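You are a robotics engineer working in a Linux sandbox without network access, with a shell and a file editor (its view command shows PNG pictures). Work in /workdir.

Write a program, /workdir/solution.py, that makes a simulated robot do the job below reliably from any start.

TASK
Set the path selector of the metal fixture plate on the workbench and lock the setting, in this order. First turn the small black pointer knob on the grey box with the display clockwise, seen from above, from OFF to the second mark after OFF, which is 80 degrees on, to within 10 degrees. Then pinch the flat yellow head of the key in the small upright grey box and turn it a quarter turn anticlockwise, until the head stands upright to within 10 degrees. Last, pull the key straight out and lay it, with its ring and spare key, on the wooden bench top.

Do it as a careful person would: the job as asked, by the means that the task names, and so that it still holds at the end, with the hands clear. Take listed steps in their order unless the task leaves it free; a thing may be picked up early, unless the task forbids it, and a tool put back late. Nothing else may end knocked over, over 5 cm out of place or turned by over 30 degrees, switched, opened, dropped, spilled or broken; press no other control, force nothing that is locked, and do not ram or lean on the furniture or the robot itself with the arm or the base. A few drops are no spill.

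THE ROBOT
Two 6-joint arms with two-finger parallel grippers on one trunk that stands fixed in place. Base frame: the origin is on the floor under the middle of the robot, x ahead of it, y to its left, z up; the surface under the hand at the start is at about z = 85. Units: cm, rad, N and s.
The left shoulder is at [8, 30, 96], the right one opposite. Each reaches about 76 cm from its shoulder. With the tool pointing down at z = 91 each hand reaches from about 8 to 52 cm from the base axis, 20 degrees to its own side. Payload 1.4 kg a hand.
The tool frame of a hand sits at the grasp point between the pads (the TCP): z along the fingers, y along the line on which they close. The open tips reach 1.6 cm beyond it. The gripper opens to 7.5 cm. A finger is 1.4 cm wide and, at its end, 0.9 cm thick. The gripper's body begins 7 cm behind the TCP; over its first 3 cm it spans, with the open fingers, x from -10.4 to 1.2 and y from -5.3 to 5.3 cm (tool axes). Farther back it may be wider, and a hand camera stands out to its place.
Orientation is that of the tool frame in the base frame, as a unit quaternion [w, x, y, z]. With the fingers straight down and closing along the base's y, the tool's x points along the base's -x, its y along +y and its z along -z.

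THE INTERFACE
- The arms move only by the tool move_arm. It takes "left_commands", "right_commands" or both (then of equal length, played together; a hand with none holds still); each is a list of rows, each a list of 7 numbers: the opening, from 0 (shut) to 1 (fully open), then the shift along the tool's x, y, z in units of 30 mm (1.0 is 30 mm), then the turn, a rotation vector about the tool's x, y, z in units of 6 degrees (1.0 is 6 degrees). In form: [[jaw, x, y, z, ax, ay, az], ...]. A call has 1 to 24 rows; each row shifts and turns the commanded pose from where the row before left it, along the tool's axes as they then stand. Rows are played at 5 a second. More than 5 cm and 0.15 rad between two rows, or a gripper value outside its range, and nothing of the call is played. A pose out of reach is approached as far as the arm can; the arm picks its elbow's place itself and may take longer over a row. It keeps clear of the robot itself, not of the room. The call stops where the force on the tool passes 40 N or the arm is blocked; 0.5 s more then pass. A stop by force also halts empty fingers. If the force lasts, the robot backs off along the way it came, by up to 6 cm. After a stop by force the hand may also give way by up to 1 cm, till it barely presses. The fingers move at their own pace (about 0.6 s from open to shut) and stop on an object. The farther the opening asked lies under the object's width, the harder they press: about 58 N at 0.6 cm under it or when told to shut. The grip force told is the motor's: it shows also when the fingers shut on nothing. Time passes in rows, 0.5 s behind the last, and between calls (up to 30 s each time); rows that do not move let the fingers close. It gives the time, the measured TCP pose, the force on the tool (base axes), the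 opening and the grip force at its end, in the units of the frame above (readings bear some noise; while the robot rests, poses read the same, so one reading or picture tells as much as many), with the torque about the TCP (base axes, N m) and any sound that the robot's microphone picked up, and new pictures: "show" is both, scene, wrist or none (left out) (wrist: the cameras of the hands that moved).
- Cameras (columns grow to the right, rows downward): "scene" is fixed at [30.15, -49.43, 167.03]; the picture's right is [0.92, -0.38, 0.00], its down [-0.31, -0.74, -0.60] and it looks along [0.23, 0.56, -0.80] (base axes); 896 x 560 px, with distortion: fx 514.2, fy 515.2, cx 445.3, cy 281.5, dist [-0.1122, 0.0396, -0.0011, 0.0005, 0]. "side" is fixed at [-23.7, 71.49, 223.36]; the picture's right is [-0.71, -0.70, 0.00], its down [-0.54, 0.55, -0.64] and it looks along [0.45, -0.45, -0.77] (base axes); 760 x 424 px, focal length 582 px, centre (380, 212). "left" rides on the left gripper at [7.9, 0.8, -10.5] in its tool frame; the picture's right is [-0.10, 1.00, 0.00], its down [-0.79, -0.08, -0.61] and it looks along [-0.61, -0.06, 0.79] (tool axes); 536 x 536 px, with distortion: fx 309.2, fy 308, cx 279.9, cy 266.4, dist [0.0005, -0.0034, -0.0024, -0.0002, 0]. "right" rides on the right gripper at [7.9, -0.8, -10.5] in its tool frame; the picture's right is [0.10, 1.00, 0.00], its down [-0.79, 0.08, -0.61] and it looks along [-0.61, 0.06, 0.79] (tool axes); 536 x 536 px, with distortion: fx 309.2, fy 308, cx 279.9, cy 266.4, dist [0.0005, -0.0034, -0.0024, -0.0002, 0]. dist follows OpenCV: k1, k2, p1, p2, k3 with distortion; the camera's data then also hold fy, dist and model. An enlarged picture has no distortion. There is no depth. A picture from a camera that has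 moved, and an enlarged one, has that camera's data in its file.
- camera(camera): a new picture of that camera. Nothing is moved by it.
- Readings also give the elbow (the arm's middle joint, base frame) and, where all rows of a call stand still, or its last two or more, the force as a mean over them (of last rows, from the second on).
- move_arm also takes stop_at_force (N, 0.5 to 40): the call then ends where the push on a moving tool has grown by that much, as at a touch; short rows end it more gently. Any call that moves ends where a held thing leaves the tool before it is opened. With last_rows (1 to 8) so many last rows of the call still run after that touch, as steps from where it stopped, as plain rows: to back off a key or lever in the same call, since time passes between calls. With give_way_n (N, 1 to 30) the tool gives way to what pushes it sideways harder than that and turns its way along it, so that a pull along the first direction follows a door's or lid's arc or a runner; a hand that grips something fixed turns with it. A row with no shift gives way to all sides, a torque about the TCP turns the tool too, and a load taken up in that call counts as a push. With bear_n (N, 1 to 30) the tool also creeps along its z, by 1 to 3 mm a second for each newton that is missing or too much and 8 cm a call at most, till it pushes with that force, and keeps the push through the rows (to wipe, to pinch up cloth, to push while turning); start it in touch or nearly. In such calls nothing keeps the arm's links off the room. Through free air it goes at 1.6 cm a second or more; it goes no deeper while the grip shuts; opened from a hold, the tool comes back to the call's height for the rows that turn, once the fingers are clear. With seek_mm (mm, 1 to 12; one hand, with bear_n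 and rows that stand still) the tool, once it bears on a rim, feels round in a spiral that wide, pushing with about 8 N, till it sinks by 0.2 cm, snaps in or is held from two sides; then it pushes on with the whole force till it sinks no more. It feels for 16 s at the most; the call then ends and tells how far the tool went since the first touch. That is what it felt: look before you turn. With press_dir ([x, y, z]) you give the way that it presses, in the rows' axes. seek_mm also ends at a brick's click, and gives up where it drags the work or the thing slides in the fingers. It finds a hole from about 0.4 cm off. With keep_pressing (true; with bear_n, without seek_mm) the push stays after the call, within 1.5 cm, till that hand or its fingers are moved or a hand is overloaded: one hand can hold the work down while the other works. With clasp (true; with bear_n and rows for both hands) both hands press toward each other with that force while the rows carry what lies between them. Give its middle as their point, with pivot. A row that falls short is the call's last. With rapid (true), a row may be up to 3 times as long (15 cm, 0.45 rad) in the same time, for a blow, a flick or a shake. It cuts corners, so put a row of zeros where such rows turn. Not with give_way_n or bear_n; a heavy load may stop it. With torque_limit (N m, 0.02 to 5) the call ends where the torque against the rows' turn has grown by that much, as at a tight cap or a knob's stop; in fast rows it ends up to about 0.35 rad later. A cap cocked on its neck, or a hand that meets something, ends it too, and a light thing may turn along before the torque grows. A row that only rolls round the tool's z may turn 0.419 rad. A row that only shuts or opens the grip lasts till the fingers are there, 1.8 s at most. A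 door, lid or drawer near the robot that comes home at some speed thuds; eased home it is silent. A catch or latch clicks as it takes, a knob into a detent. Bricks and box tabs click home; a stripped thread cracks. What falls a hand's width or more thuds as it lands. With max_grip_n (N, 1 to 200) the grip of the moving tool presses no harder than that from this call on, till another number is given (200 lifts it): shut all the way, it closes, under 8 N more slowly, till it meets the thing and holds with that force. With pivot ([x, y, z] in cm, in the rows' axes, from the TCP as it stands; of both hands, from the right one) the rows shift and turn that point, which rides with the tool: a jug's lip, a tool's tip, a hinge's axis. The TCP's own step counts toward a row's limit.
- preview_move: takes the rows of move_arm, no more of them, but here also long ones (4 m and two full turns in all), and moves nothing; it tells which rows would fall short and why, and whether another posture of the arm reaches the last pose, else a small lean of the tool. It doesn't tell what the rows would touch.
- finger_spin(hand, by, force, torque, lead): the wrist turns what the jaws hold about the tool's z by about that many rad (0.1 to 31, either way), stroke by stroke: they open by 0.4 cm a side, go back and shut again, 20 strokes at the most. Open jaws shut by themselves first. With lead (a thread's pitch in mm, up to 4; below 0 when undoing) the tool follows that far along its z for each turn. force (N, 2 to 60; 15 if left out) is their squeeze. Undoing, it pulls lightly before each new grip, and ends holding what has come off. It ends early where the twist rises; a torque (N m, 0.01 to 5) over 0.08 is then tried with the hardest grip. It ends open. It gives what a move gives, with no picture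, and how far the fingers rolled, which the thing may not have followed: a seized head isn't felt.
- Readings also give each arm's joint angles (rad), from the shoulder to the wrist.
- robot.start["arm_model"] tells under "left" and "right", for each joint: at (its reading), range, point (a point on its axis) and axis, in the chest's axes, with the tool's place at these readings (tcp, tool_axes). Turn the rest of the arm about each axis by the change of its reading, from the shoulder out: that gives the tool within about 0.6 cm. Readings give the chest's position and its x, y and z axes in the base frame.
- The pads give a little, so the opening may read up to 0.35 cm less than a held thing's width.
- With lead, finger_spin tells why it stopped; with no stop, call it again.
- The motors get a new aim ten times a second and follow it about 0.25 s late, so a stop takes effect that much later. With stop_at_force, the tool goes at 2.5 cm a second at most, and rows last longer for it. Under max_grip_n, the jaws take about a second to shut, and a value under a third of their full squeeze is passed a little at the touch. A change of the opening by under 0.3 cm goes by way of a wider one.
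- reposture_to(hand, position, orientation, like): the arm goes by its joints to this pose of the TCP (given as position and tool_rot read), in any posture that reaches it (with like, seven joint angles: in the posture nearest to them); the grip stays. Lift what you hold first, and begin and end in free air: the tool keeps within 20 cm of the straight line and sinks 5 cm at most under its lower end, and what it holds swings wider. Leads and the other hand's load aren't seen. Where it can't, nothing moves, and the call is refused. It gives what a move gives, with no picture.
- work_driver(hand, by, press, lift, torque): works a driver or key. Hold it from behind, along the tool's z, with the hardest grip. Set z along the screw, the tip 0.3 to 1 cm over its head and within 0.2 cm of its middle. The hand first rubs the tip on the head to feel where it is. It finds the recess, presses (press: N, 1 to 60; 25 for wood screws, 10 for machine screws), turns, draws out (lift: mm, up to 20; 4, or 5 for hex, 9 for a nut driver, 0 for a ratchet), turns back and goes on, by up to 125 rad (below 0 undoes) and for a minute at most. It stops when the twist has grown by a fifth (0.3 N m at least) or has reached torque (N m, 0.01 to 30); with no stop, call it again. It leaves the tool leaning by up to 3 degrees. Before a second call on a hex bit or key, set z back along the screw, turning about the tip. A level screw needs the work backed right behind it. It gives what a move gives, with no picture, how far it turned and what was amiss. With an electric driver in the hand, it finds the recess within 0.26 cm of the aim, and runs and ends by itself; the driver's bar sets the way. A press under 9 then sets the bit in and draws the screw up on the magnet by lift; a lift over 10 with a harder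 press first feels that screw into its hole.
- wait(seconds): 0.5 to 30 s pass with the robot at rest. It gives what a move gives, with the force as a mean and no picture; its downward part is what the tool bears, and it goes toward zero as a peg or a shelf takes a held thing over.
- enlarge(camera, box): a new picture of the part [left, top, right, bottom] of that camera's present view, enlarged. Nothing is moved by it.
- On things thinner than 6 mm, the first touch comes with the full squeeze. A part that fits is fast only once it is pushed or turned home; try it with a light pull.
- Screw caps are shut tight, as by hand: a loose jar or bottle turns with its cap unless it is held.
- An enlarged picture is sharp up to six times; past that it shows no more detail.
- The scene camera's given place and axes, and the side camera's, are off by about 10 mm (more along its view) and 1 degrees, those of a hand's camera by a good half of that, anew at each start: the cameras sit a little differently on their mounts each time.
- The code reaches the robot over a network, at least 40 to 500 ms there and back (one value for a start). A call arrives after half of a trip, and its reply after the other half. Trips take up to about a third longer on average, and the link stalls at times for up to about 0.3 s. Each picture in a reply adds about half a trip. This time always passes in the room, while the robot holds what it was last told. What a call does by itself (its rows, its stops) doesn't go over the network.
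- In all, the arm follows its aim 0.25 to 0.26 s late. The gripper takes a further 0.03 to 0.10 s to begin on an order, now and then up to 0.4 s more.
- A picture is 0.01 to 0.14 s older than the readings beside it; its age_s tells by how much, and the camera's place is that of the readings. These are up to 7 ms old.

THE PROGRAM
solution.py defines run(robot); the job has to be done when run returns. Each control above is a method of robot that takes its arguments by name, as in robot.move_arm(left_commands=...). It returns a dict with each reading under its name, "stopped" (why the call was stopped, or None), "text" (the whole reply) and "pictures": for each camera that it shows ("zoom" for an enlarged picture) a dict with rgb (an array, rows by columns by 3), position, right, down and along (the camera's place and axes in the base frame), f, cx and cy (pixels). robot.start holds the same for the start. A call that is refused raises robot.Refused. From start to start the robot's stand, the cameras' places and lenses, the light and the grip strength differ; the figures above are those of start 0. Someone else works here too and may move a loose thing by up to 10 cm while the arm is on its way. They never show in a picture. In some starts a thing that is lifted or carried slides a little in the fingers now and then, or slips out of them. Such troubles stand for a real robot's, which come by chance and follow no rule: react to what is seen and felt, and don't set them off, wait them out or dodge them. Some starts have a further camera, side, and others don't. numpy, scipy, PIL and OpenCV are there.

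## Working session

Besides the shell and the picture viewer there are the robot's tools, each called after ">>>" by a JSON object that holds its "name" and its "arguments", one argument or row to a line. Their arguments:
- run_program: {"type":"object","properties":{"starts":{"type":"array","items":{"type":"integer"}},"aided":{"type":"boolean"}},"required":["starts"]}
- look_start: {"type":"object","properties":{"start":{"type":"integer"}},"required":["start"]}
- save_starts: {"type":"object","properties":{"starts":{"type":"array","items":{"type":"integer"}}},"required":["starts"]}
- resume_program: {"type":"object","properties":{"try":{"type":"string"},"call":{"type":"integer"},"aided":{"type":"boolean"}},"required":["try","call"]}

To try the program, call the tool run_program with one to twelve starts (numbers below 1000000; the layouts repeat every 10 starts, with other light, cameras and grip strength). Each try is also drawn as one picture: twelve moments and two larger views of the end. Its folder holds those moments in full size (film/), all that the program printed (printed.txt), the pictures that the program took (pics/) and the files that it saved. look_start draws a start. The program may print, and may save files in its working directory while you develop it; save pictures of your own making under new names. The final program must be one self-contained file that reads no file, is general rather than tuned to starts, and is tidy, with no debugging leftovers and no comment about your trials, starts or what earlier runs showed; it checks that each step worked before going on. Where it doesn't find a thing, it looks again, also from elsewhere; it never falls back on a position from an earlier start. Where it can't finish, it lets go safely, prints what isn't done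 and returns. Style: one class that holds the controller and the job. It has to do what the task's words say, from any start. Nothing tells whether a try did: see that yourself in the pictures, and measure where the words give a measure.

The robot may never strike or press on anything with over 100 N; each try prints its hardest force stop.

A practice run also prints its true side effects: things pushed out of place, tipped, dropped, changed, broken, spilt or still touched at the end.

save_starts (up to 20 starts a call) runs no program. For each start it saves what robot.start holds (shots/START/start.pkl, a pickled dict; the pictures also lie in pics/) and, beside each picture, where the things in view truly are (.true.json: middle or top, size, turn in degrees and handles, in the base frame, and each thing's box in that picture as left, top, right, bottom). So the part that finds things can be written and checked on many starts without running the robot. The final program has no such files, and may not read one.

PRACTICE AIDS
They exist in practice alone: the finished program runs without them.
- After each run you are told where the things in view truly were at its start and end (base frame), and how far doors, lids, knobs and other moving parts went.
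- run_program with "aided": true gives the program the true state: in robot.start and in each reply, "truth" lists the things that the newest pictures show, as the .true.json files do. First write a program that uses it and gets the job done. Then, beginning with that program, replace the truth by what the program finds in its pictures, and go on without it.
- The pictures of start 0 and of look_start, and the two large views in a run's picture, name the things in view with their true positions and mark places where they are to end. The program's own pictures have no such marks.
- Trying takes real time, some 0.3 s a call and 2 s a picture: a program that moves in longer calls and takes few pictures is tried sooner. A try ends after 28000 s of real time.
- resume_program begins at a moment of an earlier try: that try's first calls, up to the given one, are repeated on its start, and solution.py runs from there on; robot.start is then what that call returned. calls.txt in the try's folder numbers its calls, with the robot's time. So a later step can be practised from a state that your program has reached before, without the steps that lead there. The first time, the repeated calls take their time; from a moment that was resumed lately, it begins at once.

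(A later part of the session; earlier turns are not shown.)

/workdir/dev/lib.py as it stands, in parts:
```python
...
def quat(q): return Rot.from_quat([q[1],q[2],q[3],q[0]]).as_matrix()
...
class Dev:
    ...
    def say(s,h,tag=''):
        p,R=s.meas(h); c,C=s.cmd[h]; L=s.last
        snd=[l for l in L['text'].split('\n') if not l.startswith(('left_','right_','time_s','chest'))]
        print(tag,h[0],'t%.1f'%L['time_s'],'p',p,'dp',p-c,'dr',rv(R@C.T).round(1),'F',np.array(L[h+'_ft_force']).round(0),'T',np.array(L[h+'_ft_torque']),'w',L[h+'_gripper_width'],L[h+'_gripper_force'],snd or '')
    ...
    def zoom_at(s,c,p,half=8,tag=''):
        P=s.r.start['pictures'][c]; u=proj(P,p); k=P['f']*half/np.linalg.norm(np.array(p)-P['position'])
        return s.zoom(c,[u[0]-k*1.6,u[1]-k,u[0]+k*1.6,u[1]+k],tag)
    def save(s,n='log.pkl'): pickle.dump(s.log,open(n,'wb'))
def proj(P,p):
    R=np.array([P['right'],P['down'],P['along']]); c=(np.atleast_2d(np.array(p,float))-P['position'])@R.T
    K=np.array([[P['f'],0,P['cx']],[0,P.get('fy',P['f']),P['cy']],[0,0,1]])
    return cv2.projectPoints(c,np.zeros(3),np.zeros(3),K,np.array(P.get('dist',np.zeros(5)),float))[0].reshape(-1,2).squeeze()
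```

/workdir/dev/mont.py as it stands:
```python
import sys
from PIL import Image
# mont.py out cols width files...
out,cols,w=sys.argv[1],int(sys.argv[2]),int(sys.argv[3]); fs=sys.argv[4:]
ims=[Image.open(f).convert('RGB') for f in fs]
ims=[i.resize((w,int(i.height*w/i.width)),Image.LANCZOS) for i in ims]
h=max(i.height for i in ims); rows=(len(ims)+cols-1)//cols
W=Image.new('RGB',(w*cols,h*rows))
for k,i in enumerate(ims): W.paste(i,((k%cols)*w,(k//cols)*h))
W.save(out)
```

>>> {"name": "run_program", "arguments": {
  "starts": [0],
  "aided": true
}}

```text
start 0: the program ran to its end; ended at 34 s after 16 calls; force stops 0; side effects: none; picture: runs/003_start0/film.png
truly, at the start (base frame, cm): path selector middle [70.5, -8.5, 91.9], turned to 0.0 degrees (shut 0.0, open 120.0); fixture key switch middle [65.1, 11.0, 94.1], turned to 90.0 degrees (shut 0.0, open 90.0); plain spare fixture key middle [62.1, 11.1, 90.9], turned to 0.0 degrees (shut 0.0, open 80.0); fixture key ring middle [62.1, 11.0, 93.0], turned to 88.7 degrees (shut 0.0, open 360.0); fixture key middle [63.7, 11.0, 94.1], turned -3.0 degrees; left bench drawer middle [56.3, 11.7, 70.3], slid to 0.0 (shut 0.0, open 40.0); pointer stand middle [70.0, 35.0, 88.0], turned -90.0 degrees; teach pointer middle [70.0, 34.7, 92.6], turned -90.0 degrees; touch pad one middle [69.5, 21.0, 92.1], slid to -0.0 (shut 0.0, open 0.5); parts pallet middle [72.5, -35.0, 86.5], turned -90.0 degrees; path clear button middle [69.0, -13.8, 91.6], slid to -0.0 (shut 0.0, open 0.4); right bench drawer middle [56.3, -57.8, 70.3], slid to 0.0 (shut 0.0, open 40.0); touch pad three middle [73.5, 11.0, 96.1], slid to -0.0 (shut 0.0, open 0.5); touch pad five middle [68.5, 1.0, 91.1], slid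 to -0.0 (shut 0.0, open 0.5)
truly, at the end (base frame, cm): path selector middle [70.5, -8.5, 91.9], turned to 0.0 degrees (shut 0.0, open 120.0); fixture key switch middle [65.1, 11.0, 94.1], turned to 90.0 degrees (shut 0.0, open 90.0); path clear button middle [69.0, -13.8, 91.6], slid to -0.0 (shut 0.0, open 0.4); touch pad five middle [68.5, 1.0, 91.1], slid to -0.0 (shut 0.0, open 0.5); touch pad six middle [80.5, -1.0, 99.1], slid to -0.0 (shut 0.0, open 0.5); touch pad three middle [73.5, 11.0, 96.1], slid to -0.0 (shut 0.0, open 0.5); fixture key middle [63.7, 11.0, 94.1], turned -3.0 degrees; fixture key ring middle [62.1, 11.0, 93.0], turned to 88.7 degrees (shut 0.0, open 360.0); plain spare fixture key middle [62.1, 11.1, 90.9], turned to 0.0 degrees (shut 0.0, open 80.0); touch pad four middle [85.0, 7.0, 107.1], slid to -0.0 (shut 0.0, open 0.5); dull sleeve middle [88.0, -27.0, 88.1], turned -90.0 degrees; parts pallet middle [72.5, -35.0, 86.5], turned -90.0 degrees; teach pointer middle [70.0, 34.7, 92.6], turned -90.0 degrees; touch pad one middle [69.5, 21.0, 92.1], slid to -0.0 (shut 0.0, open 0.5); pointer stand middle [70.0, 35.0, 88.0], turned -90.0 degrees; dull sleeve middle [89.0, -35.0, 88.1], turned -90.0 degrees
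truly, parts that move: path selector turns from 0 (shut) to 120 (open) degrees: 0 at the start, 0 to 0 on the way, 0 at the end; fixture key switch turns from 0 (shut) to 90 (open) degrees: 90 at the start, 90 to 90 on the way, 90 at the end; plain spare fixture key turns from 0 (shut) to 80 (open) degrees: 0 at the start, 0 to 0 on the way, 0 at the end; fixture key ring turns from 0 (shut) to 360 (open) degrees: 88.7 at the start, 88.7 to 88.7 on the way, 88.7 at the end; left bench drawer slides from 0 (shut) to 400 (open) mm: 0 at the start, 0 to 0 on the way, 0 at the end; touch pad one slides from 0 (shut) to 5 (open) mm: -0 at the start, -0 to -0 on the way, -0 at the end; path clear button slides from 0 (shut) to 4 (open) mm: -0 at the start, -0 to -0 on the way, -0 at the end; right bench drawer slides from 0 (shut) to 400 (open) mm: 0 at the start, 0 to 0 on the way, 0 at the end
2  0.52] dr [-0.6 -0.1 -0.1] F [0. 0. 2.] T [-0.02  0.06 -0.03] w 7.5 0.0 ["left joints allow a turn about the tool's z of: [2.269, -1.745]"]
b l t11.1 p [ 52.21  11.05 100.7 ] dp [0.11 0.05 0.6 ] dr [-0.8 -0.7 -0.1] F [-0.  1.  4.] T [ 0.01  0.03 -0.01] w 2.97 0.1 ["left joints allow a turn about the tool's z of: [0.349, -3.491]"]
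c l t12.7 p [55.89  8.91 94.46] dp [-0.21 -0.09  0.36] dr [-0.   0.1  0. ] F [-4.  2.  4.] T [0.02 0.11 0.09] w 2.97 0.0 ["left joints allow a turn about the tool's z of: [0.349, -3.491]"]
c2 l t14.2 p [55.89  8.91 94.5 ] dp [-0.21 -0.09  0.2 ] dr [ 0.  -0.  -0.1] F [-2.  2.  0.] T [0.   0.03 0.05] w 2.97 0.0 ["left joints allow a turn about the tool's z of: [0.349, -3.491]"]
c3 l t15.3 p [55.95  8.98 94.49] dp [-0.15 -0.02 -0.01] dr [ 0.  -0.  -0.1] F [-2.  0.  1.] T [-0.03  0.    0.05] w 2.97 0.1 ["left joints allow a turn about the tool's z of: [0.349, -3.491]"]
c4 l t16.4 p [55.94  8.97 94.52] dp [-0.16 -0.03 -0.18] dr [ 0.  -0.  -0.1] F [-0. -1. -1.] T [-0.03 -0.04  0.03] w 2.97 0.1 ["left joints allow a turn about the tool's z of: [0.349, -3.491]"]
c5 l t17.5 p [55.95  8.97 94.52] dp [-0.15 -0.03 -0.38] dr [ 0.  -0.  -0.1] F [ 0. -0. -2.] T [-0.07 -0.08  0.02] w 2.97 0.0 ["left joints allow a turn about the tool's z of: [0.349, -3.491]"]
c6 l t18.6 p [55.95  8.98 94.49] dp [-0.15 -0.02 -0.61] dr [0.1 0.2 0. ] F [ 0. -1. -2.] T [-0.08 -0.05  0.02] w 2.97 0.1 ["left joints allow a turn about the tool's z of: [0.349, -3.491]"]
c7 l t19.6 p [55.95  8.98 94.46] dp [-0.15 -0.02 -0.14] dr [0.1 0.3 0.1] F [ 0. -0. -0.] T [-0.02 -0.02  0.06] w 2.97 0.0 ["left joints allow a turn about the tool's z of: [0.349, -3.491]"]
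c8 l t20.7 p [55.93  8.95 94.51] dp [-0.17 -0.05  0.41] dr [-0.1 -0.   0. ] F [-2.  1.  3.] T [0.03 0.01 0.01] w 2.97 0.0 ["left joints allow a turn about the tool's z of: [0.349, -3.491]"]
d l t26.4 p [ 45.17  29.94 105.25] dp [ 0.17 -0.06  0.25] dr [-0.1 -0.5  0.2] F [ 4. -1.  2.] T [-0.01 -0.07  0.08] w 2.97 0.1 ["left joints allow a turn about the tool's z of: [2.094, -2.094]"]
e r t30.5 p [ 62.35 -14.93 104.83] dp [-0.15 -0.43  0.43] dr [ 0.2  0.  -0.6] F [-6. -1. -1.] T [ 0.02  0.03 -0.02] w 7.52 0.0 ["right joints allow a turn about the tool's z of: [2.094, -1.92]"]
f r t32.6 p [ 68.39 -11.26  97.86] dp [-0.11  0.24  0.46] dr [-0.1 -0.4 -0. ] F [-13.  -1.  -2.] T [ 0.    0.   -0.12] w 3.05 0.1 ["right joints allow a turn about the tool's z of: [2.443, -1.571]"]
[0.133, 0.915, 0.0, 0.935, 0.206, 0.808, -0.356]
```

```bash
cd /workdir; head -30 runs/003_start0/printed.txt; ls runs/003_start0 runs/003_start0/pics | tr '\n' ' '; cat runs/003_start0/calls.txt | cut -c1-150 | head -5; python3 dev/mont.py /tmp/m.png 3 536 $(ls runs/003_start0/pics/*{left,right}.png | grep -v 000_ | sort) runs/003_start0/pics/*zoom.png
```

```text
a l t3.8 p [ 50.11  11.02 104.64] dp [0.01 0.02 0.54] dr [-0.7 -0.1 -0. ] F [-1. -0.  3.] T [-0.02  0.12 -0.04] w 7.5 0.2 ["left joints allow a turn about the tool's z of: [2.269, -1.745]"]
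time_s: 3.8
left_position: [50.11, 11.02, 104.64]
left_tool_rot: [0.538, -0.003, 0.843, -0.005]
left_ft_force: [-0.7, -0.4, 3.4]
left_ft_torque: [-0.02, 0.12, -0.04]
left_gripper_width: 7.5
left_gripper_force: 0.2
left_joint angles: [0.546, 0.101, 0.0, 1.834, 0.131, 2.056, 0.26]
left_elbow: [10.13, 27.63, 122.07]
right_position: [39.79, -30.22, 88.45]
right_tool_rot: [0.002, -0.002, 1.0, -0.005]
right_ft_force: [-0.4, 0.3, -0.3]
right_ft_torque: [0.02, -0.02, -0.01]
right_gripper_width: 7.52
right_gripper_force: 0.0
right_joint angles: [-0.002, 0.468, 0.0, 1.628, 1.042, 1.581, -0.005]
right_elbow: [19.94, -30.05, 119.76]
left joints allow a turn about the tool's z of: [2.269, -1.745]
chest position: [0.01, 0.0, 96.01]
chest axes: [[1.0, 0.0, 0.0], [0.0, 1.0, 0.0], [0.0, 0.0, 1.0]]
a0 l t5.3 p [ 50.09  10.98 104.64] dp [-0.01 -0.02  0.54] dr [-0.7 -0.1 -0.2] F [1. 1. 1.] T [-0.08  0.07 -0.01] w 7.5 0.1 ["left joints allow a turn about the tool's z of: [2.269, -1.745]"]
a1 l t6.8 p [ 50.09  10.98 104.62] dp [-0.01 -0.02  0.52] dr [-0.6 -0.1 -0.1] F [0. 0. 2.] T [-0.02  0.06 -0.03] w 7.5 0.0 ["left joints allow a turn about the tool's z of: [2.269, -1.745]"]
b l t11.1 p [ 52.21  11.05 100.7 ] dp [0.11 0.05 0.6 ] dr [-0.8 -0.7 -0.1] F [-0.  1.  4.] T [ 0.01  0.03 -0.01] w 2.97 0.1 ["left joints allow a turn about the tool's z of: [0.349, -3.491]"]
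c l t12.7 p [55.89  8.91 94.46] dp [-0.21 -0.09  0.36] dr [-0.   0.1  0. ] F [-4.  2.  4.] T [0.02 0.11 0.09] w 2.97 0.0 ["left joints allow a turn about the tool's z of: [0.349, -3.491]"]
c2 l t14.2 p [55.89  8.91 94.5 ] dp [-0.21 -0.09  0.2 ] dr [ 0.  -0.  -0.1] F [-2.  2.  0.] T [0.   0.03 0.05] w 2.97 0.0 ["left joints allow a turn about the tool's z of: [0.349, -3.491]"]
c3 l t15.3 p [55.95  8.98 94.49] dp [-0.15 -0.02 -0.01] dr [ 0.  -0.  -0.1] F [-2.  0.  1.] T [-0.03  0.    0.05] w 2.97 0.1 ["left joints allow a turn about the tool's z of: [0.349, -3.491]"]
c4 l t16.4 p [55.94  8.97 94.52] dp [-0.16 -0.03 -0.18] dr [ 0.  -0.  -0.1] F [-0. -1. -1.] T [-0.03 -0.04  0.03] w 2.97 0.1 ["left joints allow a turn about the tool's z of: [0.349, -3.491]"]
c5 l t17.5 p [55.95  8.97 94.52] dp [-0.15 -0.03 -0.38] dr [ 0.  -0.  -0.1] F [ 0. -0. -2.] T [-0.07 -0.08  0.02] w 2.97 0.0 ["left joints allow a turn about the tool's z of: [0.349, -3.491]"]
c6 l t18.6 p [55.95  8.98 94.49] dp [-0.15 -0.02 -0.61] dr [0.1 0.2 0. ] F [ 0. -1. -2.] T [-0.08 -0.05  0.02] w 2.97 0.1 ["left joints allow a turn about the tool's z of: [0.349, -3.491]"]
runs/003_start0: calls.txt film film.png log.pkl pics printed.txt solution.py  runs/003_start0/pics: 000_left.json 000_left.png 000_right.json 000_right.png 000_scene.json 000_scene.png 000_side.json 000_side.png 004_left.json 004_left.png 005_left.json 005_left.png 007_left.json 007_left.png 007_scene.json 007_scene.png 018_right.json 018_right.png 019_right.json 019_right.png 019_scene.json 019_scene.png 020_zoom.json 020_zoom.png 1 3.8 s move_arm
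2 5.3 s move_arm
3 6.8 s move_arm
4 11.1 s move_arm
5 12.7 s move_arm
```

View /tmp/m.png

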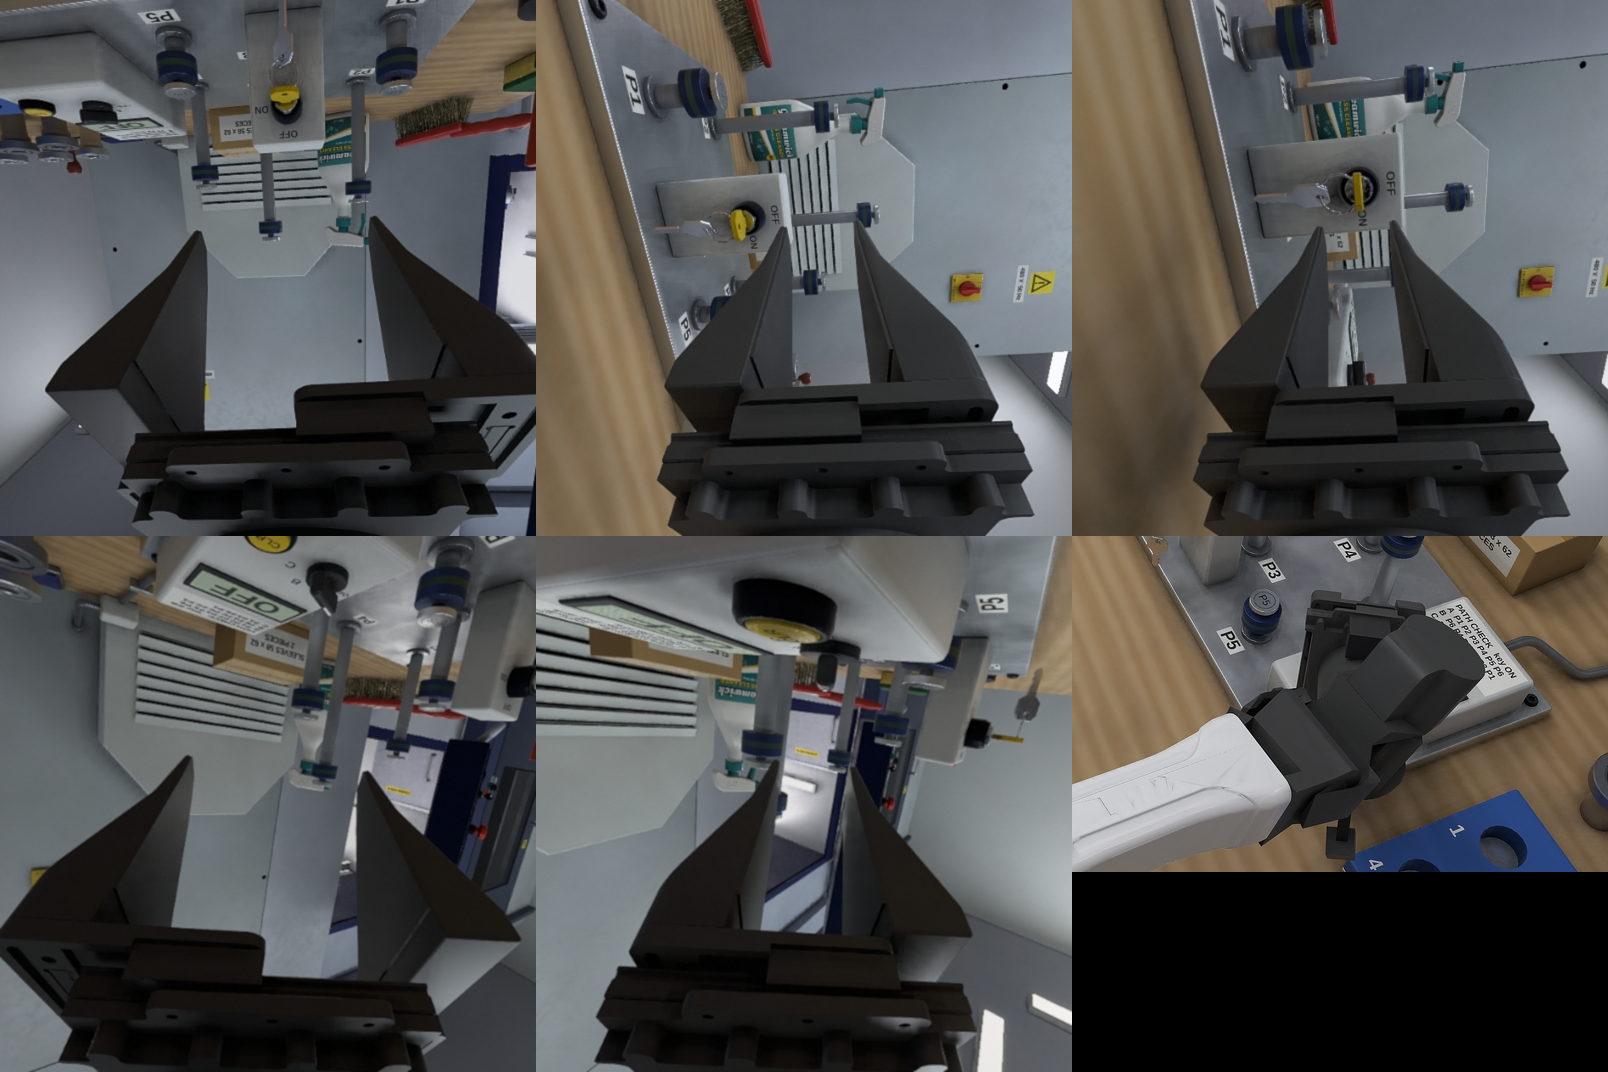

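```bash
cd /workdir
sed -i "s/if not l.startswith(('left_','right_','time_s','chest'))/if not l.startswith(('left','right','time_s','chest'))/" dev/lib.py
cat > dev/e2.py <<'EOF'
def run(robot):
    d=Dev(robot)
    key=np.array(d.truth['fixture key ring']['pivot']); o=key-[62.1,11,94.1]
    d.zoom_at('scene',o+[76,4,92],19)
    d.zoom_at('scene',o+[76,-10,90],9)
    d.zoom_at('scene',o+[68,13,92],9)
    d.zoom_at('scene',o+[82,10,97],13)
    d.zoom_at('scene',o+[63.5,11,93],5)
    d.zoom_at('scene',o+[70,-10,92],5)
    d.zoom_at('scene',[39.7,30,95],11)
    d.zoom_at('scene',[39.7,30,89],5)
    d.save()
EOF
cat dev/lib.py dev/e2.py > solution.py
```

```text
(no output)
```

>>> {"name": "run_program", "arguments": {
  "starts": [3,18,14],
  "aided": true
}}

```text
start 3: the program ran to its end; ended at 1 s after 8 calls; force stops 0; side effects: none; picture: runs/004_start3/film.png
truly, at the start (base frame, cm): path selector middle [70.5, -8.5, 91.9], turned to 0.0 degrees (shut 0.0, open 120.0); fixture key switch middle [65.1, 11.0, 94.1], turned to 90.0 degrees (shut 0.0, open 90.0); plain spare fixture key middle [62.1, 11.1, 90.9], turned to 0.0 degrees (shut 0.0, open 80.0); fixture key ring middle [62.1, 11.0, 93.0], turned to 88.7 degrees (shut 0.0, open 360.0); fixture key middle [63.7, 11.0, 94.1], turned -3.0 degrees; left bench drawer middle [56.3, 11.7, 70.3], slid to 0.0 (shut 0.0, open 40.0); pointer stand middle [70.0, 35.0, 88.0], turned -90.0 degrees; teach pointer middle [70.0, 34.7, 92.6], turned -90.0 degrees; touch pad one middle [69.5, 21.0, 92.1], slid to -0.0 (shut 0.0, open 0.5); parts pallet middle [72.5, -35.0, 86.5], turned -90.0 degrees; path clear button middle [69.0, -13.8, 91.6], slid to -0.0 (shut 0.0, open 0.4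); right bench drawer middle [56.3, -57.8, 70.3], slid to 0.0 (shut 0.0, open 40.0); touch pad three middle [73.5, 11.0, 96.1], slid to -0.0 (shut 0.0, open 0.5); touch pad five middle [68.5, 1.0, 91.1], slid to -0.0 (shut 0.0, open 0.5)
truly, at the end (base frame, cm): path selector middle [70.5, -8.5, 91.9], turned to 0.0 degrees (shut 0.0, open 120.0); fixture key switch middle [65.1, 11.0, 94.1], turned to 90.0 degrees (shut 0.0, open 90.0); plain spare fixture key middle [62.1, 11.1, 90.9], turned to 0.0 degrees (shut 0.0, open 80.0); fixture key ring middle [62.1, 11.0, 93.0], turned to 88.7 degrees (shut 0.0, open 360.0); fixture key middle [63.7, 11.0, 94.1], turned -3.0 degrees; left bench drawer middle [56.3, 11.7, 70.3], slid to 0.0 (shut 0.0, open 40.0); pointer stand middle [70.0, 35.0, 88.0], turned -90.0 degrees; teach pointer middle [70.0, 34.7, 92.6], turned -90.0 degrees; touch pad one middle [69.5, 21.0, 92.1], slid to -0.0 (shut 0.0, open 0.5); parts pallet middle [72.5, -35.0, 86.5], turned -90.0 degrees; path clear button middle [69.0, -13.8, 91.6], slid to -0.0 (shut 0.0, open 0.4); right bench drawer middle [56.3, -57.8, 70.3], slid to 0.0 (shut 0.0, open 40.0); touch pad three middle [73.5, 11.0, 96.1], slid to -0.0 (shut 0.0, open 0.5); touch pad five middle [68.5, 1.0, 91.1], slid to -0.0 (shut 0.0, open 0.5)
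truly, parts that move: path selector turns from 0 (shut) to 120 (open) degrees: 0 at the start, 0 to 0 on the way, 0 at the end; fixture key switch turns from 0 (shut) to 90 (open) degrees: 90 at the start, 90 to 90 on the way, 90 at the end; plain spare fixture key turns from 0 (shut) to 80 (open) degrees: 0 at the start, 0 to 0 on the way, 0 at the end; fixture key ring turns from 0 (shut) to 360 (open) degrees: 88.7 at the start, 88.7 to 88.7 on the way, 88.7 at the end; left bench drawer slides from 0 (shut) to 400 (open) mm: 0 at the start, 0 to 0 on the way, 0 at the end; touch pad one slides from 0 (shut) to 5 (open) mm: -0 at the start, -0 to -0 on the way, -0 at the end; path clear button slides from 0 (shut) to 4 (open) mm: -0 at the start, -0 to -0 on the way, -0 at the end; right bench drawer slides from 0 (shut) to 400 (open) mm: 0 at the start, 0 to 0 on the way, 0 at the end

start 18: the program ran to its end; ended at 1 s after 8 calls; force stops 0; side effects: none; picture: runs/004_start18/film.png
truly, at the start (base frame, cm): path selector middle [65.5, -8.5, 91.9], turned to 0.0 degrees (shut 0.0, open 120.0); fixture key switch middle [60.1, 11.0, 94.1], turned to 90.0 degrees (shut 0.0, open 90.0); plain spare fixture key middle [57.1, 11.1, 90.9], turned to 0.0 degrees (shut 0.0, open 80.0); pointer stand middle [65.0, 35.0, 88.0], turned -90.0 degrees; fixture key ring middle [57.1, 11.0, 93.0], turned to 88.7 degrees (shut 0.0, open 360.0); teach pointer middle [65.0, 34.7, 92.6], turned -90.0 degrees; touch pad one middle [64.5, 21.0, 92.1], slid to -0.0 (shut 0.0, open 0.5); fixture key middle [58.7, 11.0, 94.1], turned -3.0 degrees; left bench drawer middle [51.3, 11.7, 70.3], slid to 0.0 (shut 0.0, open 40.0); parts pallet middle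 [67.5, -35.0, 86.5], turned -90.0 degrees; path clear button middle [64.0, -13.8, 91.6], slid to -0.0 (shut 0.0, open 0.4); right bench drawer middle [51.3, -57.8, 70.3], slid to 0.0 (shut 0.0, open 40.0); touch pad three middle [68.5, 11.0, 96.1], slid to -0.0 (shut 0.0, open 0.5); touch pad five middle [63.5, 1.0, 91.1], slid to -0.0 (shut 0.0, open 0.5); sponge middle [79.0, 45.0, 86.6]; touch pad two middle [78.5, 20.0, 102.1], slid to -0.0 (shut 0.0, open 0.5)
truly, at the end (base frame, cm): path selector middle [65.5, -8.5, 91.9], turned to 0.0 degrees (shut 0.0, open 120.0); fixture key switch middle [60.1, 11.0, 94.1], turned to 90.0 degrees (shut 0.0, open 90.0); plain spare fixture key middle [57.1, 11.1, 90.9], turned to 0.0 degrees (shut 0.0, open 80.0); pointer stand middle [65.0, 35.0, 88.0], turned -90.0 degrees; fixture key ring middle [57.1, 11.0, 93.0], turned to 88.7 degrees (shut 0.0, open 360.0); teach pointer middle [65.0, 34.7, 92.6], turned -90.0 degrees; touch pad one middle [64.5, 21.0, 92.1], slid to -0.0 (shut 0.0, open 0.5); fixture key middle [58.7, 11.0, 94.1], turned -3.0 degrees; left bench drawer middle [51.3, 11.7, 70.3], slid to 0.0 (shut 0.0, open 40.0); parts pallet middle [67.5, -35.0, 86.5], turned -90.0 degrees; path clear button middle [64.0, -13.8, 91.6], slid to -0.0 (shut 0.0, open 0.4); right bench drawer middle [51.3, -57.8, 70.3], slid to 0.0 (shut 0.0, open 40.0); touch pad three middle [68.5, 11.0, 96.1], slid to -0.0 (shut 0.0, open 0.5); touch pad five middle [63.5, 1.0, 91.1], slid to -0.0 (shut 0.0, open 0.5); sponge middle [79.0, 45.0, 86.6]; touch pad two middle [78.5, 20.0, 102.1], slid to -0.0 (shut 0.0, open 0.5)
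truly, parts that move: path selector turns from 0 (shut) to 120 (open) degrees: 0 at the start, 0 to 0 on the way, 0 at the end; fixture key switch turns from 0 (shut) to 90 (open) degrees: 90 at the start, 90 to 90 on the way, 90 at the end; plain spare fixture key turns from 0 (shut) to 80 (open) degrees: 0 at the start, 0 to 0 on the way, 0 at the end; fixture key ring turns from 0 (shut) to 360 (open) degrees: 88.7 at the start, 88.7 to 88.7 on the way, 88.7 at the end; touch pad one slides from 0 (shut) to 5 (open) mm: -0 at the start, -0 to -0 on the way, -0 at the end; left bench drawer slides from 0 (shut) to 400 (open) mm: 0 at the start, 0 to 0 on the way, 0 at the end; path clear button slides from 0 (shut) to 4 (open) mm: -0 at the start, -0 to -0 on the way, -0 at the end; right bench drawer slides from 0 (shut) to 400 (open) mm: 0 at the start, 0 to 0 on the way, 0 at the end

start 14: the program ran to its end; ended at 2 s after 8 calls; force stops 0; side effects: none; picture: runs/004_start14/film.png
truly, at the start (base frame, cm): path selector middle [65.5, -13.5, 91.9], turned to 0.0 degrees (shut 0.0, open 120.0); fixture key switch middle [60.1, 6.0, 94.1], turned to 90.0 degrees (shut 0.0, open 90.0); pointer stand middle [65.0, 30.0, 88.0], turned -90.0 degrees; teach pointer middle [65.0, 29.7, 92.6], turned -90.0 degrees; path clear button middle [64.0, -18.8, 91.6], slid to -0.0 (shut 0.0, open 0.4); touch pad one middle [64.5, 16.0, 92.1], slid to -0.0 (shut 0.0, open 0.5); parts pallet middle [67.5, -40.0, 86.5], turned -90.0 degrees; plain spare fixture key middle [57.1, 6.1, 90.9], turned to 0.0 degrees (shut 0.0, open 80.0); fixture key ring middle [57.1, 6.0, 93.0], turned to 88.7 degrees (shut 0.0, open 360.0); fixture key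 middle [58.7, 6.0, 94.1], turned -3.0 degrees; left bench drawer middle [51.3, 6.7, 70.3], slid to 0.0 (shut 0.0, open 40.0); touch pad five middle [63.5, -4.0, 91.1], slid to -0.0 (shut 0.0, open 0.5); touch pad three middle [68.5, 6.0, 96.1], slid to -0.0 (shut 0.0, open 0.5); right bench drawer middle [51.3, -62.8, 70.3], slid to 0.0 (shut 0.0, open 40.0); sponge middle [79.0, 40.0, 86.6]; dull sleeve middle [83.0, -32.0, 88.1], turned -90.0 degrees
truly, at the end (base frame, cm): path selector middle [65.5, -13.5, 91.9], turned to 0.0 degrees (shut 0.0, open 120.0); fixture key switch middle [60.1, 6.0, 94.1], turned to 90.0 degrees (shut 0.0, open 90.0); pointer stand middle [65.0, 30.0, 88.0], turned -90.0 degrees; teach pointer middle [65.0, 29.7, 92.6], turned -90.0 degrees; path clear button middle [64.0, -18.8, 91.6], slid to -0.0 (shut 0.0, open 0.4); touch pad one middle [64.5, 16.0, 92.1], slid to -0.0 (shut 0.0, open 0.5); parts pallet middle [67.5, -40.0, 86.5], turned -90.0 degrees; plain spare fixture key middle [57.1, 6.1, 90.9], turned to 0.0 degrees (shut 0.0, open 80.0); fixture key ring middle [57.1, 6.0, 93.0], turned to 88.7 degrees (shut 0.0, open 360.0); fixture key middle [58.7, 6.0, 94.1], turned -3.0 degrees; left bench drawer middle [51.3, 6.7, 70.3], slid to 0.0 (shut 0.0, open 40.0); touch pad five middle [63.5, -4.0, 91.1], slid to -0.0 (shut 0.0, open 0.5); touch pad three middle [68.5, 6.0, 96.1], slid to -0.0 (shut 0.0, open 0.5); right bench drawer middle [51.3, -62.8, 70.3], slid to 0.0 (shut 0.0, open 40.0); sponge middle [79.0, 40.0, 86.6]; dull sleeve middle [83.0, -32.0, 88.1], turned -90.0 degrees
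truly, parts that move: path selector turns from 0 (shut) to 120 (open) degrees: 0 at the start, 0 to 0 on the way, 0 at the end; fixture key switch turns from 0 (shut) to 90 (open) degrees: 90 at the start, 90 to 90 on the way, 90 at the end; path clear button slides from 0 (shut) to 4 (open) mm: -0 at the start, -0 to -0 on the way, -0 at the end; touch pad one slides from 0 (shut) to 5 (open) mm: -0 at the start, -0 to -0 on the way, -0 at the end; plain spare fixture key turns from 0 (shut) to 80 (open) degrees: 0 at the start, 0 to 0 on the way, 0 at the end; fixture key ring turns from 0 (shut) to 360 (open) degrees: 88.7 at the start, 88.7 to 88.7 on the way, 88.7 at the end; left bench drawer slides from 0 (shut) to 400 (open) mm: 0 at the start, 0 to 0 on the way, 0 at the end; touch pad five slides from 0 (shut) to 5 (open) mm: -0 at the start, -0 to -0 on the way, -0 at the end
```

```bash
cd /workdir; A=runs/004_start3/pics; B=runs/004_start18/pics; python3 dev/mont.py /tmp/m.png 2 896 $A/001_zoom.png $B/001_zoom.png $A/005_zoom.png $A/006_zoom.png $A/007_zoom.png $A/008_zoom.png
```

```text
(no output)
```

View /tmp/m.png

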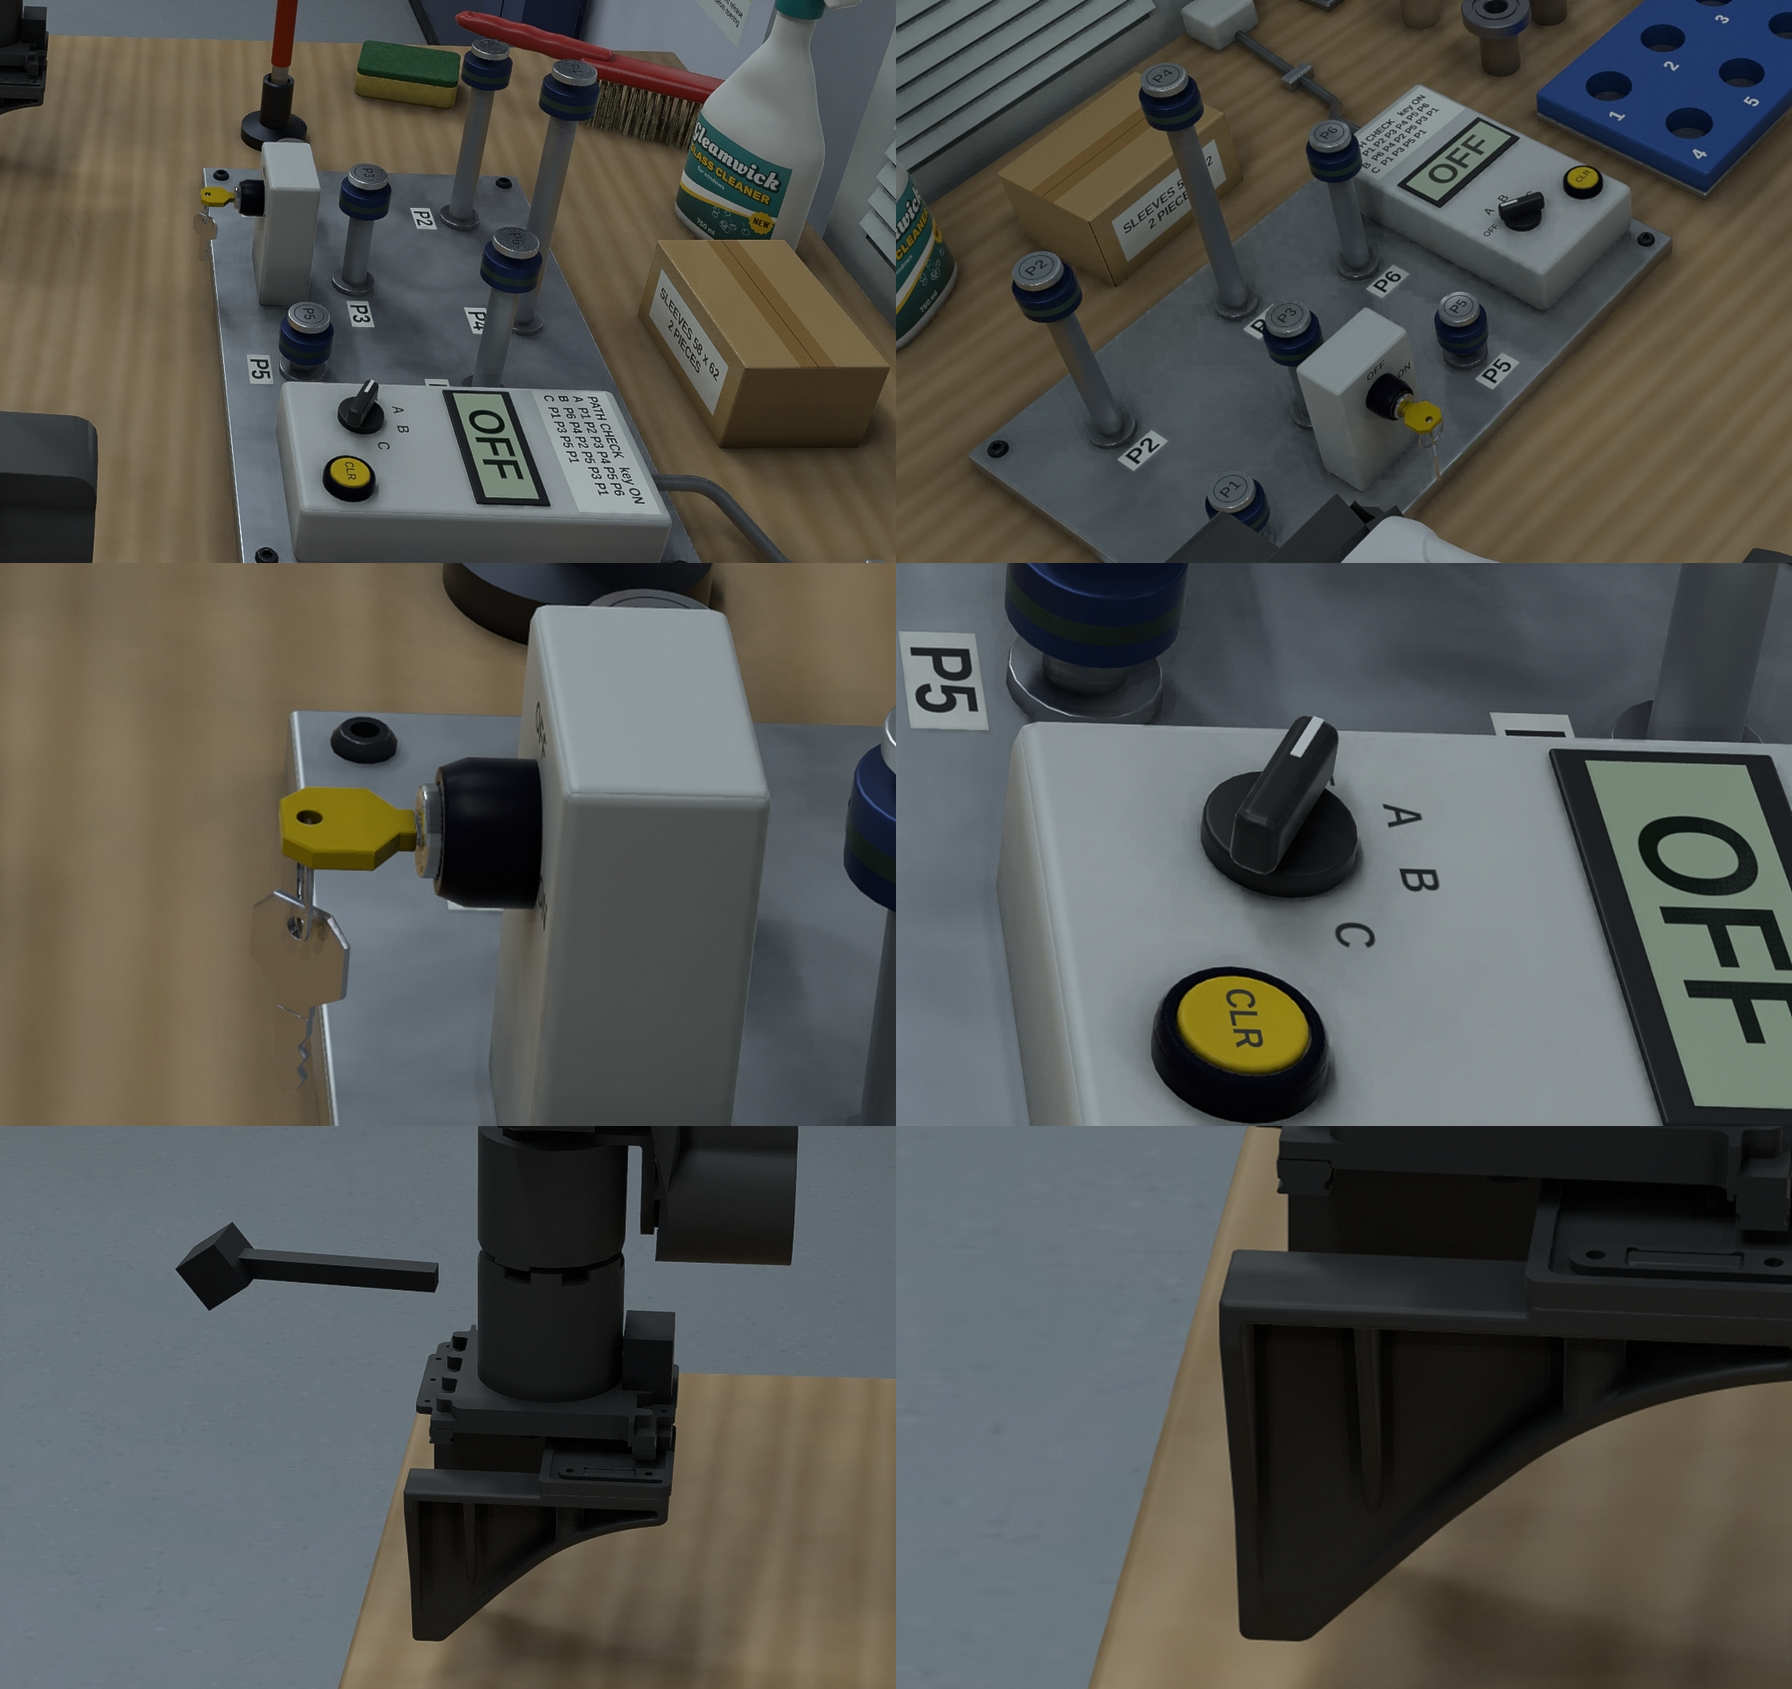

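```bash
cd /workdir/dev; cat > meas.py <<'EOF'
from lib import *
from scipy.optimize import least_squares
def load(run): return [r['pictures']['zoom'] for t,r in pickle.load(open(f'/workdir/runs/{run}/log.pkl','rb')) if 'zoom' in r.get('pictures',{})]
A=load('004_start3'); B=load('004_start18')
def fix(P,x):
    Q=dict(P); R=Rot.from_rotvec(x[3:]).as_matrix()
    Q['position']=P['position']+x[:3]
    for k in('right','down','along'): Q[k]=R@P[k]
    return Q
def calib(obs):
    f=lambda x: np.r_[np.concatenate([proj(fix(P,x),p)-u for P,p,u in obs]),x[:3]/1.5,x[3:]/0.03]
    r=least_squares(f,np.zeros(6)); print(r.x,r.fun); return r.x
def ray(P,u): return P['along']+P['right']*(u[0]-P['cx'])/P['f']+P['down']*(u[1]-P['cy'])/P['f']
def on(P,u,ax,v): d=ray(P,u); return P['position']+d*(v-P['position'][ax])/d[ax]
oB=np.array([-5,0,0])
xa=calib([(A[0],[73.5,11,96.5],(368,174)),(A[0],[68.5,1,91.5],(309,313)),(A[0],[80.5,-1,99.5],(516,239)),(A[0],[85,7,107.5],(575,68)),(A[0],[83.5,20,102.5],(490,46)),(A[0],[69,-13.8,92],(349,472))])
xb=calib([(B[0],np.array(p)+oB,(u[0]-896,u[1])) for p,u in [([73.5,11,96.5],(1292,318)),([68.5,1,91.5],(1462,306)),([80.5,-1,99.5],(1329,134)),([85,7,107.5],(1163,76)),([83.5,20,102.5],(1036,268)),([69,-13.8,92],(1582,177)),([69.5,21,92.5],(1230,489))]])
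A=[fix(P,xa) for P in A]; B=[fix(P,xb) for P in B]
for P in B: P['position']=P['position']-oB
def tri(*o):
    M=np.zeros((3,3)); b=np.zeros(3)
    for P,u in o:
        d=ray(P,u); d/=np.linalg.norm(d); N=np.eye(3)-np.outer(d,d); M+=N; b+=N@P['position']
    return np.linalg.solve(M,b)
b=lambda x,y:(B[0],(x-896,y)); a=lambda x,y:(A[0],(x,y))
print('plate back left',tri(a(522,176),b(971,460)))
print('bolt back left',tri(a(504,180),b(996,446)),'bolt front right',tri(a(266,553),b(1646,237)))
print('keybox top',tri(a(262,143),b(1336,392)),tri(a(311,143),b(1296,359)),tri(a(274,190),b(1408,341)),tri(a(319,190),b(1373,308)))
print('box top',tri(a(281,383),b(1546,278)),tri(a(298,513),b(1634,188)),tri(a(671,520),b(1424,86)))
print('bezel',tri(a(443,390),b(1446,207)),tri(a(477,505),b(1515,131)),tri(a(551,506),b(1464,117)),tri(a(507,391),b(1397,185)))
print('P2 label',tri(a(422,219),b(1143,450)),'P5',tri(a(260,370),b(1496,371)))
print('plate front right',on(B[0],(1671-896,238),2,86.5),'front left',on(A[0],(204,168),2,86.5))
k=lambda x,y:on(A[4],(x,y-563),2,94.3)
print('key',[k(*u) for u in[(309,817),(281,799),(304,788),(370,787),(397,808),(415,810),(376,851),(309,852),(283,841)]])
k=lambda x,y:on(A[4],(x,y-563),1,11)
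print('barrel',[k(*u) for u in[(418,830),(438,830),(466,758),(540,760),(540,907)]])
k=lambda x,y,z:on(A[5],(x-896,y-563),2,z)
print('P5 label',[k(*u,86.5) for u in[(899,632),(975,633),(989,729),(911,728)]])
for z in (92.6,93): print('knob top',[k(*u,z) for u in[(1315,717),(1298,755),(1252,825)]])
print('skirt',k(1201,823,91.5),k(1358,828,91.5),'clr',k(1177,1018,92),k(1311,1024,92),k(1154,1025,91.8),k(1327,1033,91.8))
print('marks',[k(*u,91.1) for u in[(1402,816),(1419,880),(1355,935)]])
EOF
python3 meas.py
```

```text
[ 0.4  -0.9   0.31  0.01 -0.02  0.  ] [-0.21 -0.81 -0.73  1.35  0.09 -0.13 -0.3   0.48  0.67 -0.34  0.47 -0.55  0.27 -0.6   0.2   0.25 -0.59  0.08]
[-0.16  1.25 -0.83 -0.01 -0.   -0.01] [-3.52 -2.1  -1.92  0.9   0.62 -0.45  0.39  0.01  0.52  0.33  1.43  0.13  2.42  1.19 -0.11  0.83 -0.55 -0.43 -0.03 -0.37]
plate back left [90.11 26.8  86.44]
bolt back left [88.44 25.35 87.21] bolt front right [ 64.51 -15.42  87.05]
keybox top [66.3  14.13 97.  ] [69.82 13.77 97.33] [66.29  8.27 96.47] [69.42  7.75 96.98]
box top [66.   -5.08 90.7 ] [ 65.95 -15.95  90.88] [ 86.49 -15.99  91.09]
bezel [75.88 -6.1  91.39] [ 76.27 -15.33  91.49] [ 80.74 -14.73  91.04] [80.11 -5.82 91.35]
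P2 label [80.56 19.88 86.74] P5 [65.74  1.05 86.58]
plate front right [ 63.24 -16.88  86.5 ] front left [63.18 26.99 86.5 ]
key [array([62.14, 11.05, 94.3 ]), array([61.67, 11.61, 94.3 ]), array([62.1 , 11.99, 94.3 ]), array([63.29, 12.09, 94.3 ]), array([63.73, 11.42, 94.3 ]), array([64.05, 11.37, 94.3 ]), array([63.27, 10.02, 94.3 ]), array([62.08,  9.92, 94.3 ]), array([61.63, 10.25, 94.3 ])]
barrel [array([64.09, 11.  , 94.12]), array([64.45, 11.  , 94.13]), array([64.83, 11.  , 95.67]), array([66.14, 11.  , 95.67]), array([66.4 , 11.  , 92.54])]
P5 label [array([64.88,  2.65, 86.5 ]), array([66.48,  2.69, 86.5 ]), array([66.48, -0.29, 86.5 ]), array([64.88, -0.33, 86.5 ])]
knob top [array([71.36, -6.67, 92.6 ]), array([70.87, -7.72, 92.6 ]), array([69.75, -9.6 , 92.6 ])]
knob top [array([71.23, -7.13, 93.  ]), array([70.75, -8.17, 93.  ]), array([ 69.64, -10.04,  93.  ])]
skirt [69.13 -8.38 91.5 ] [71.99 -8.39 91.5 ] clr [ 67.9  -13.78  92.  ] [ 70.19 -13.83  92.  ] [ 67.53 -13.76  91.8 ] [ 70.49 -13.82  91.8 ]
marks [array([72.99, -7.59, 91.1 ]), array([73.  , -9.26, 91.1 ]), array([ 71.59, -10.71,  91.1 ])]
```

```bash
cd /workdir/dev
python3 -c "
from lib import *
ims=[]
for s,h in((0,'left'),(4,'left'),(7,'right'),(10,'right')):
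    S=pickle.load(open(f'../shots/{s}/start.pkl','rb')); P=S['pictures'][h]
    p=np.array(S[h+'_position']); R=quat(S[h+'_tool_rot'])
    im=cv2.resize(P['rgb'][180:330,140:420],None,fx=3,fy=3,interpolation=cv2.INTER_CUBIC)
    im=(255*(im/255.)**0.6).astype(np.uint8)
    for y in(-3.75,3.75):
      for x,z in((0.7,1.6),(-0.7,1.6),(0.7,0),(0.7,-3)):
        u=proj(P,p+R@[x,y,z]); cv2.circle(im,(int((u[0]-140+.5)*3),int((u[1]-180+.5)*3)),2,(255,0,0),-1)
    ims.append(im); print(R.T@(P['position']-p),P['f'],P['cx'],P['cy'],P['dist'],P['rgb'].shape)
cv2.imwrite('/tmp/m.png',np.vstack([np.hstack(ims[:2]),np.hstack(ims[2:])])[...,::-1])
"
```

```text
[  8.08   0.76 -10.57] 309.2 279.9 266.4 [ 0. -0. -0. -0.  0.] (536, 536, 3)
[  7.83   0.8  -10.54] 309.2 279.9 266.4 [ 0. -0. -0. -0.  0.] (536, 536, 3)
[  7.97  -0.79 -10.51] 309.2 279.9 266.4 [ 0. -0. -0. -0.  0.] (536, 536, 3)
[  7.95  -0.82 -10.51] 309.2 279.9 266.4 [ 0. -0. -0. -0.  0.] (536, 536, 3)
```

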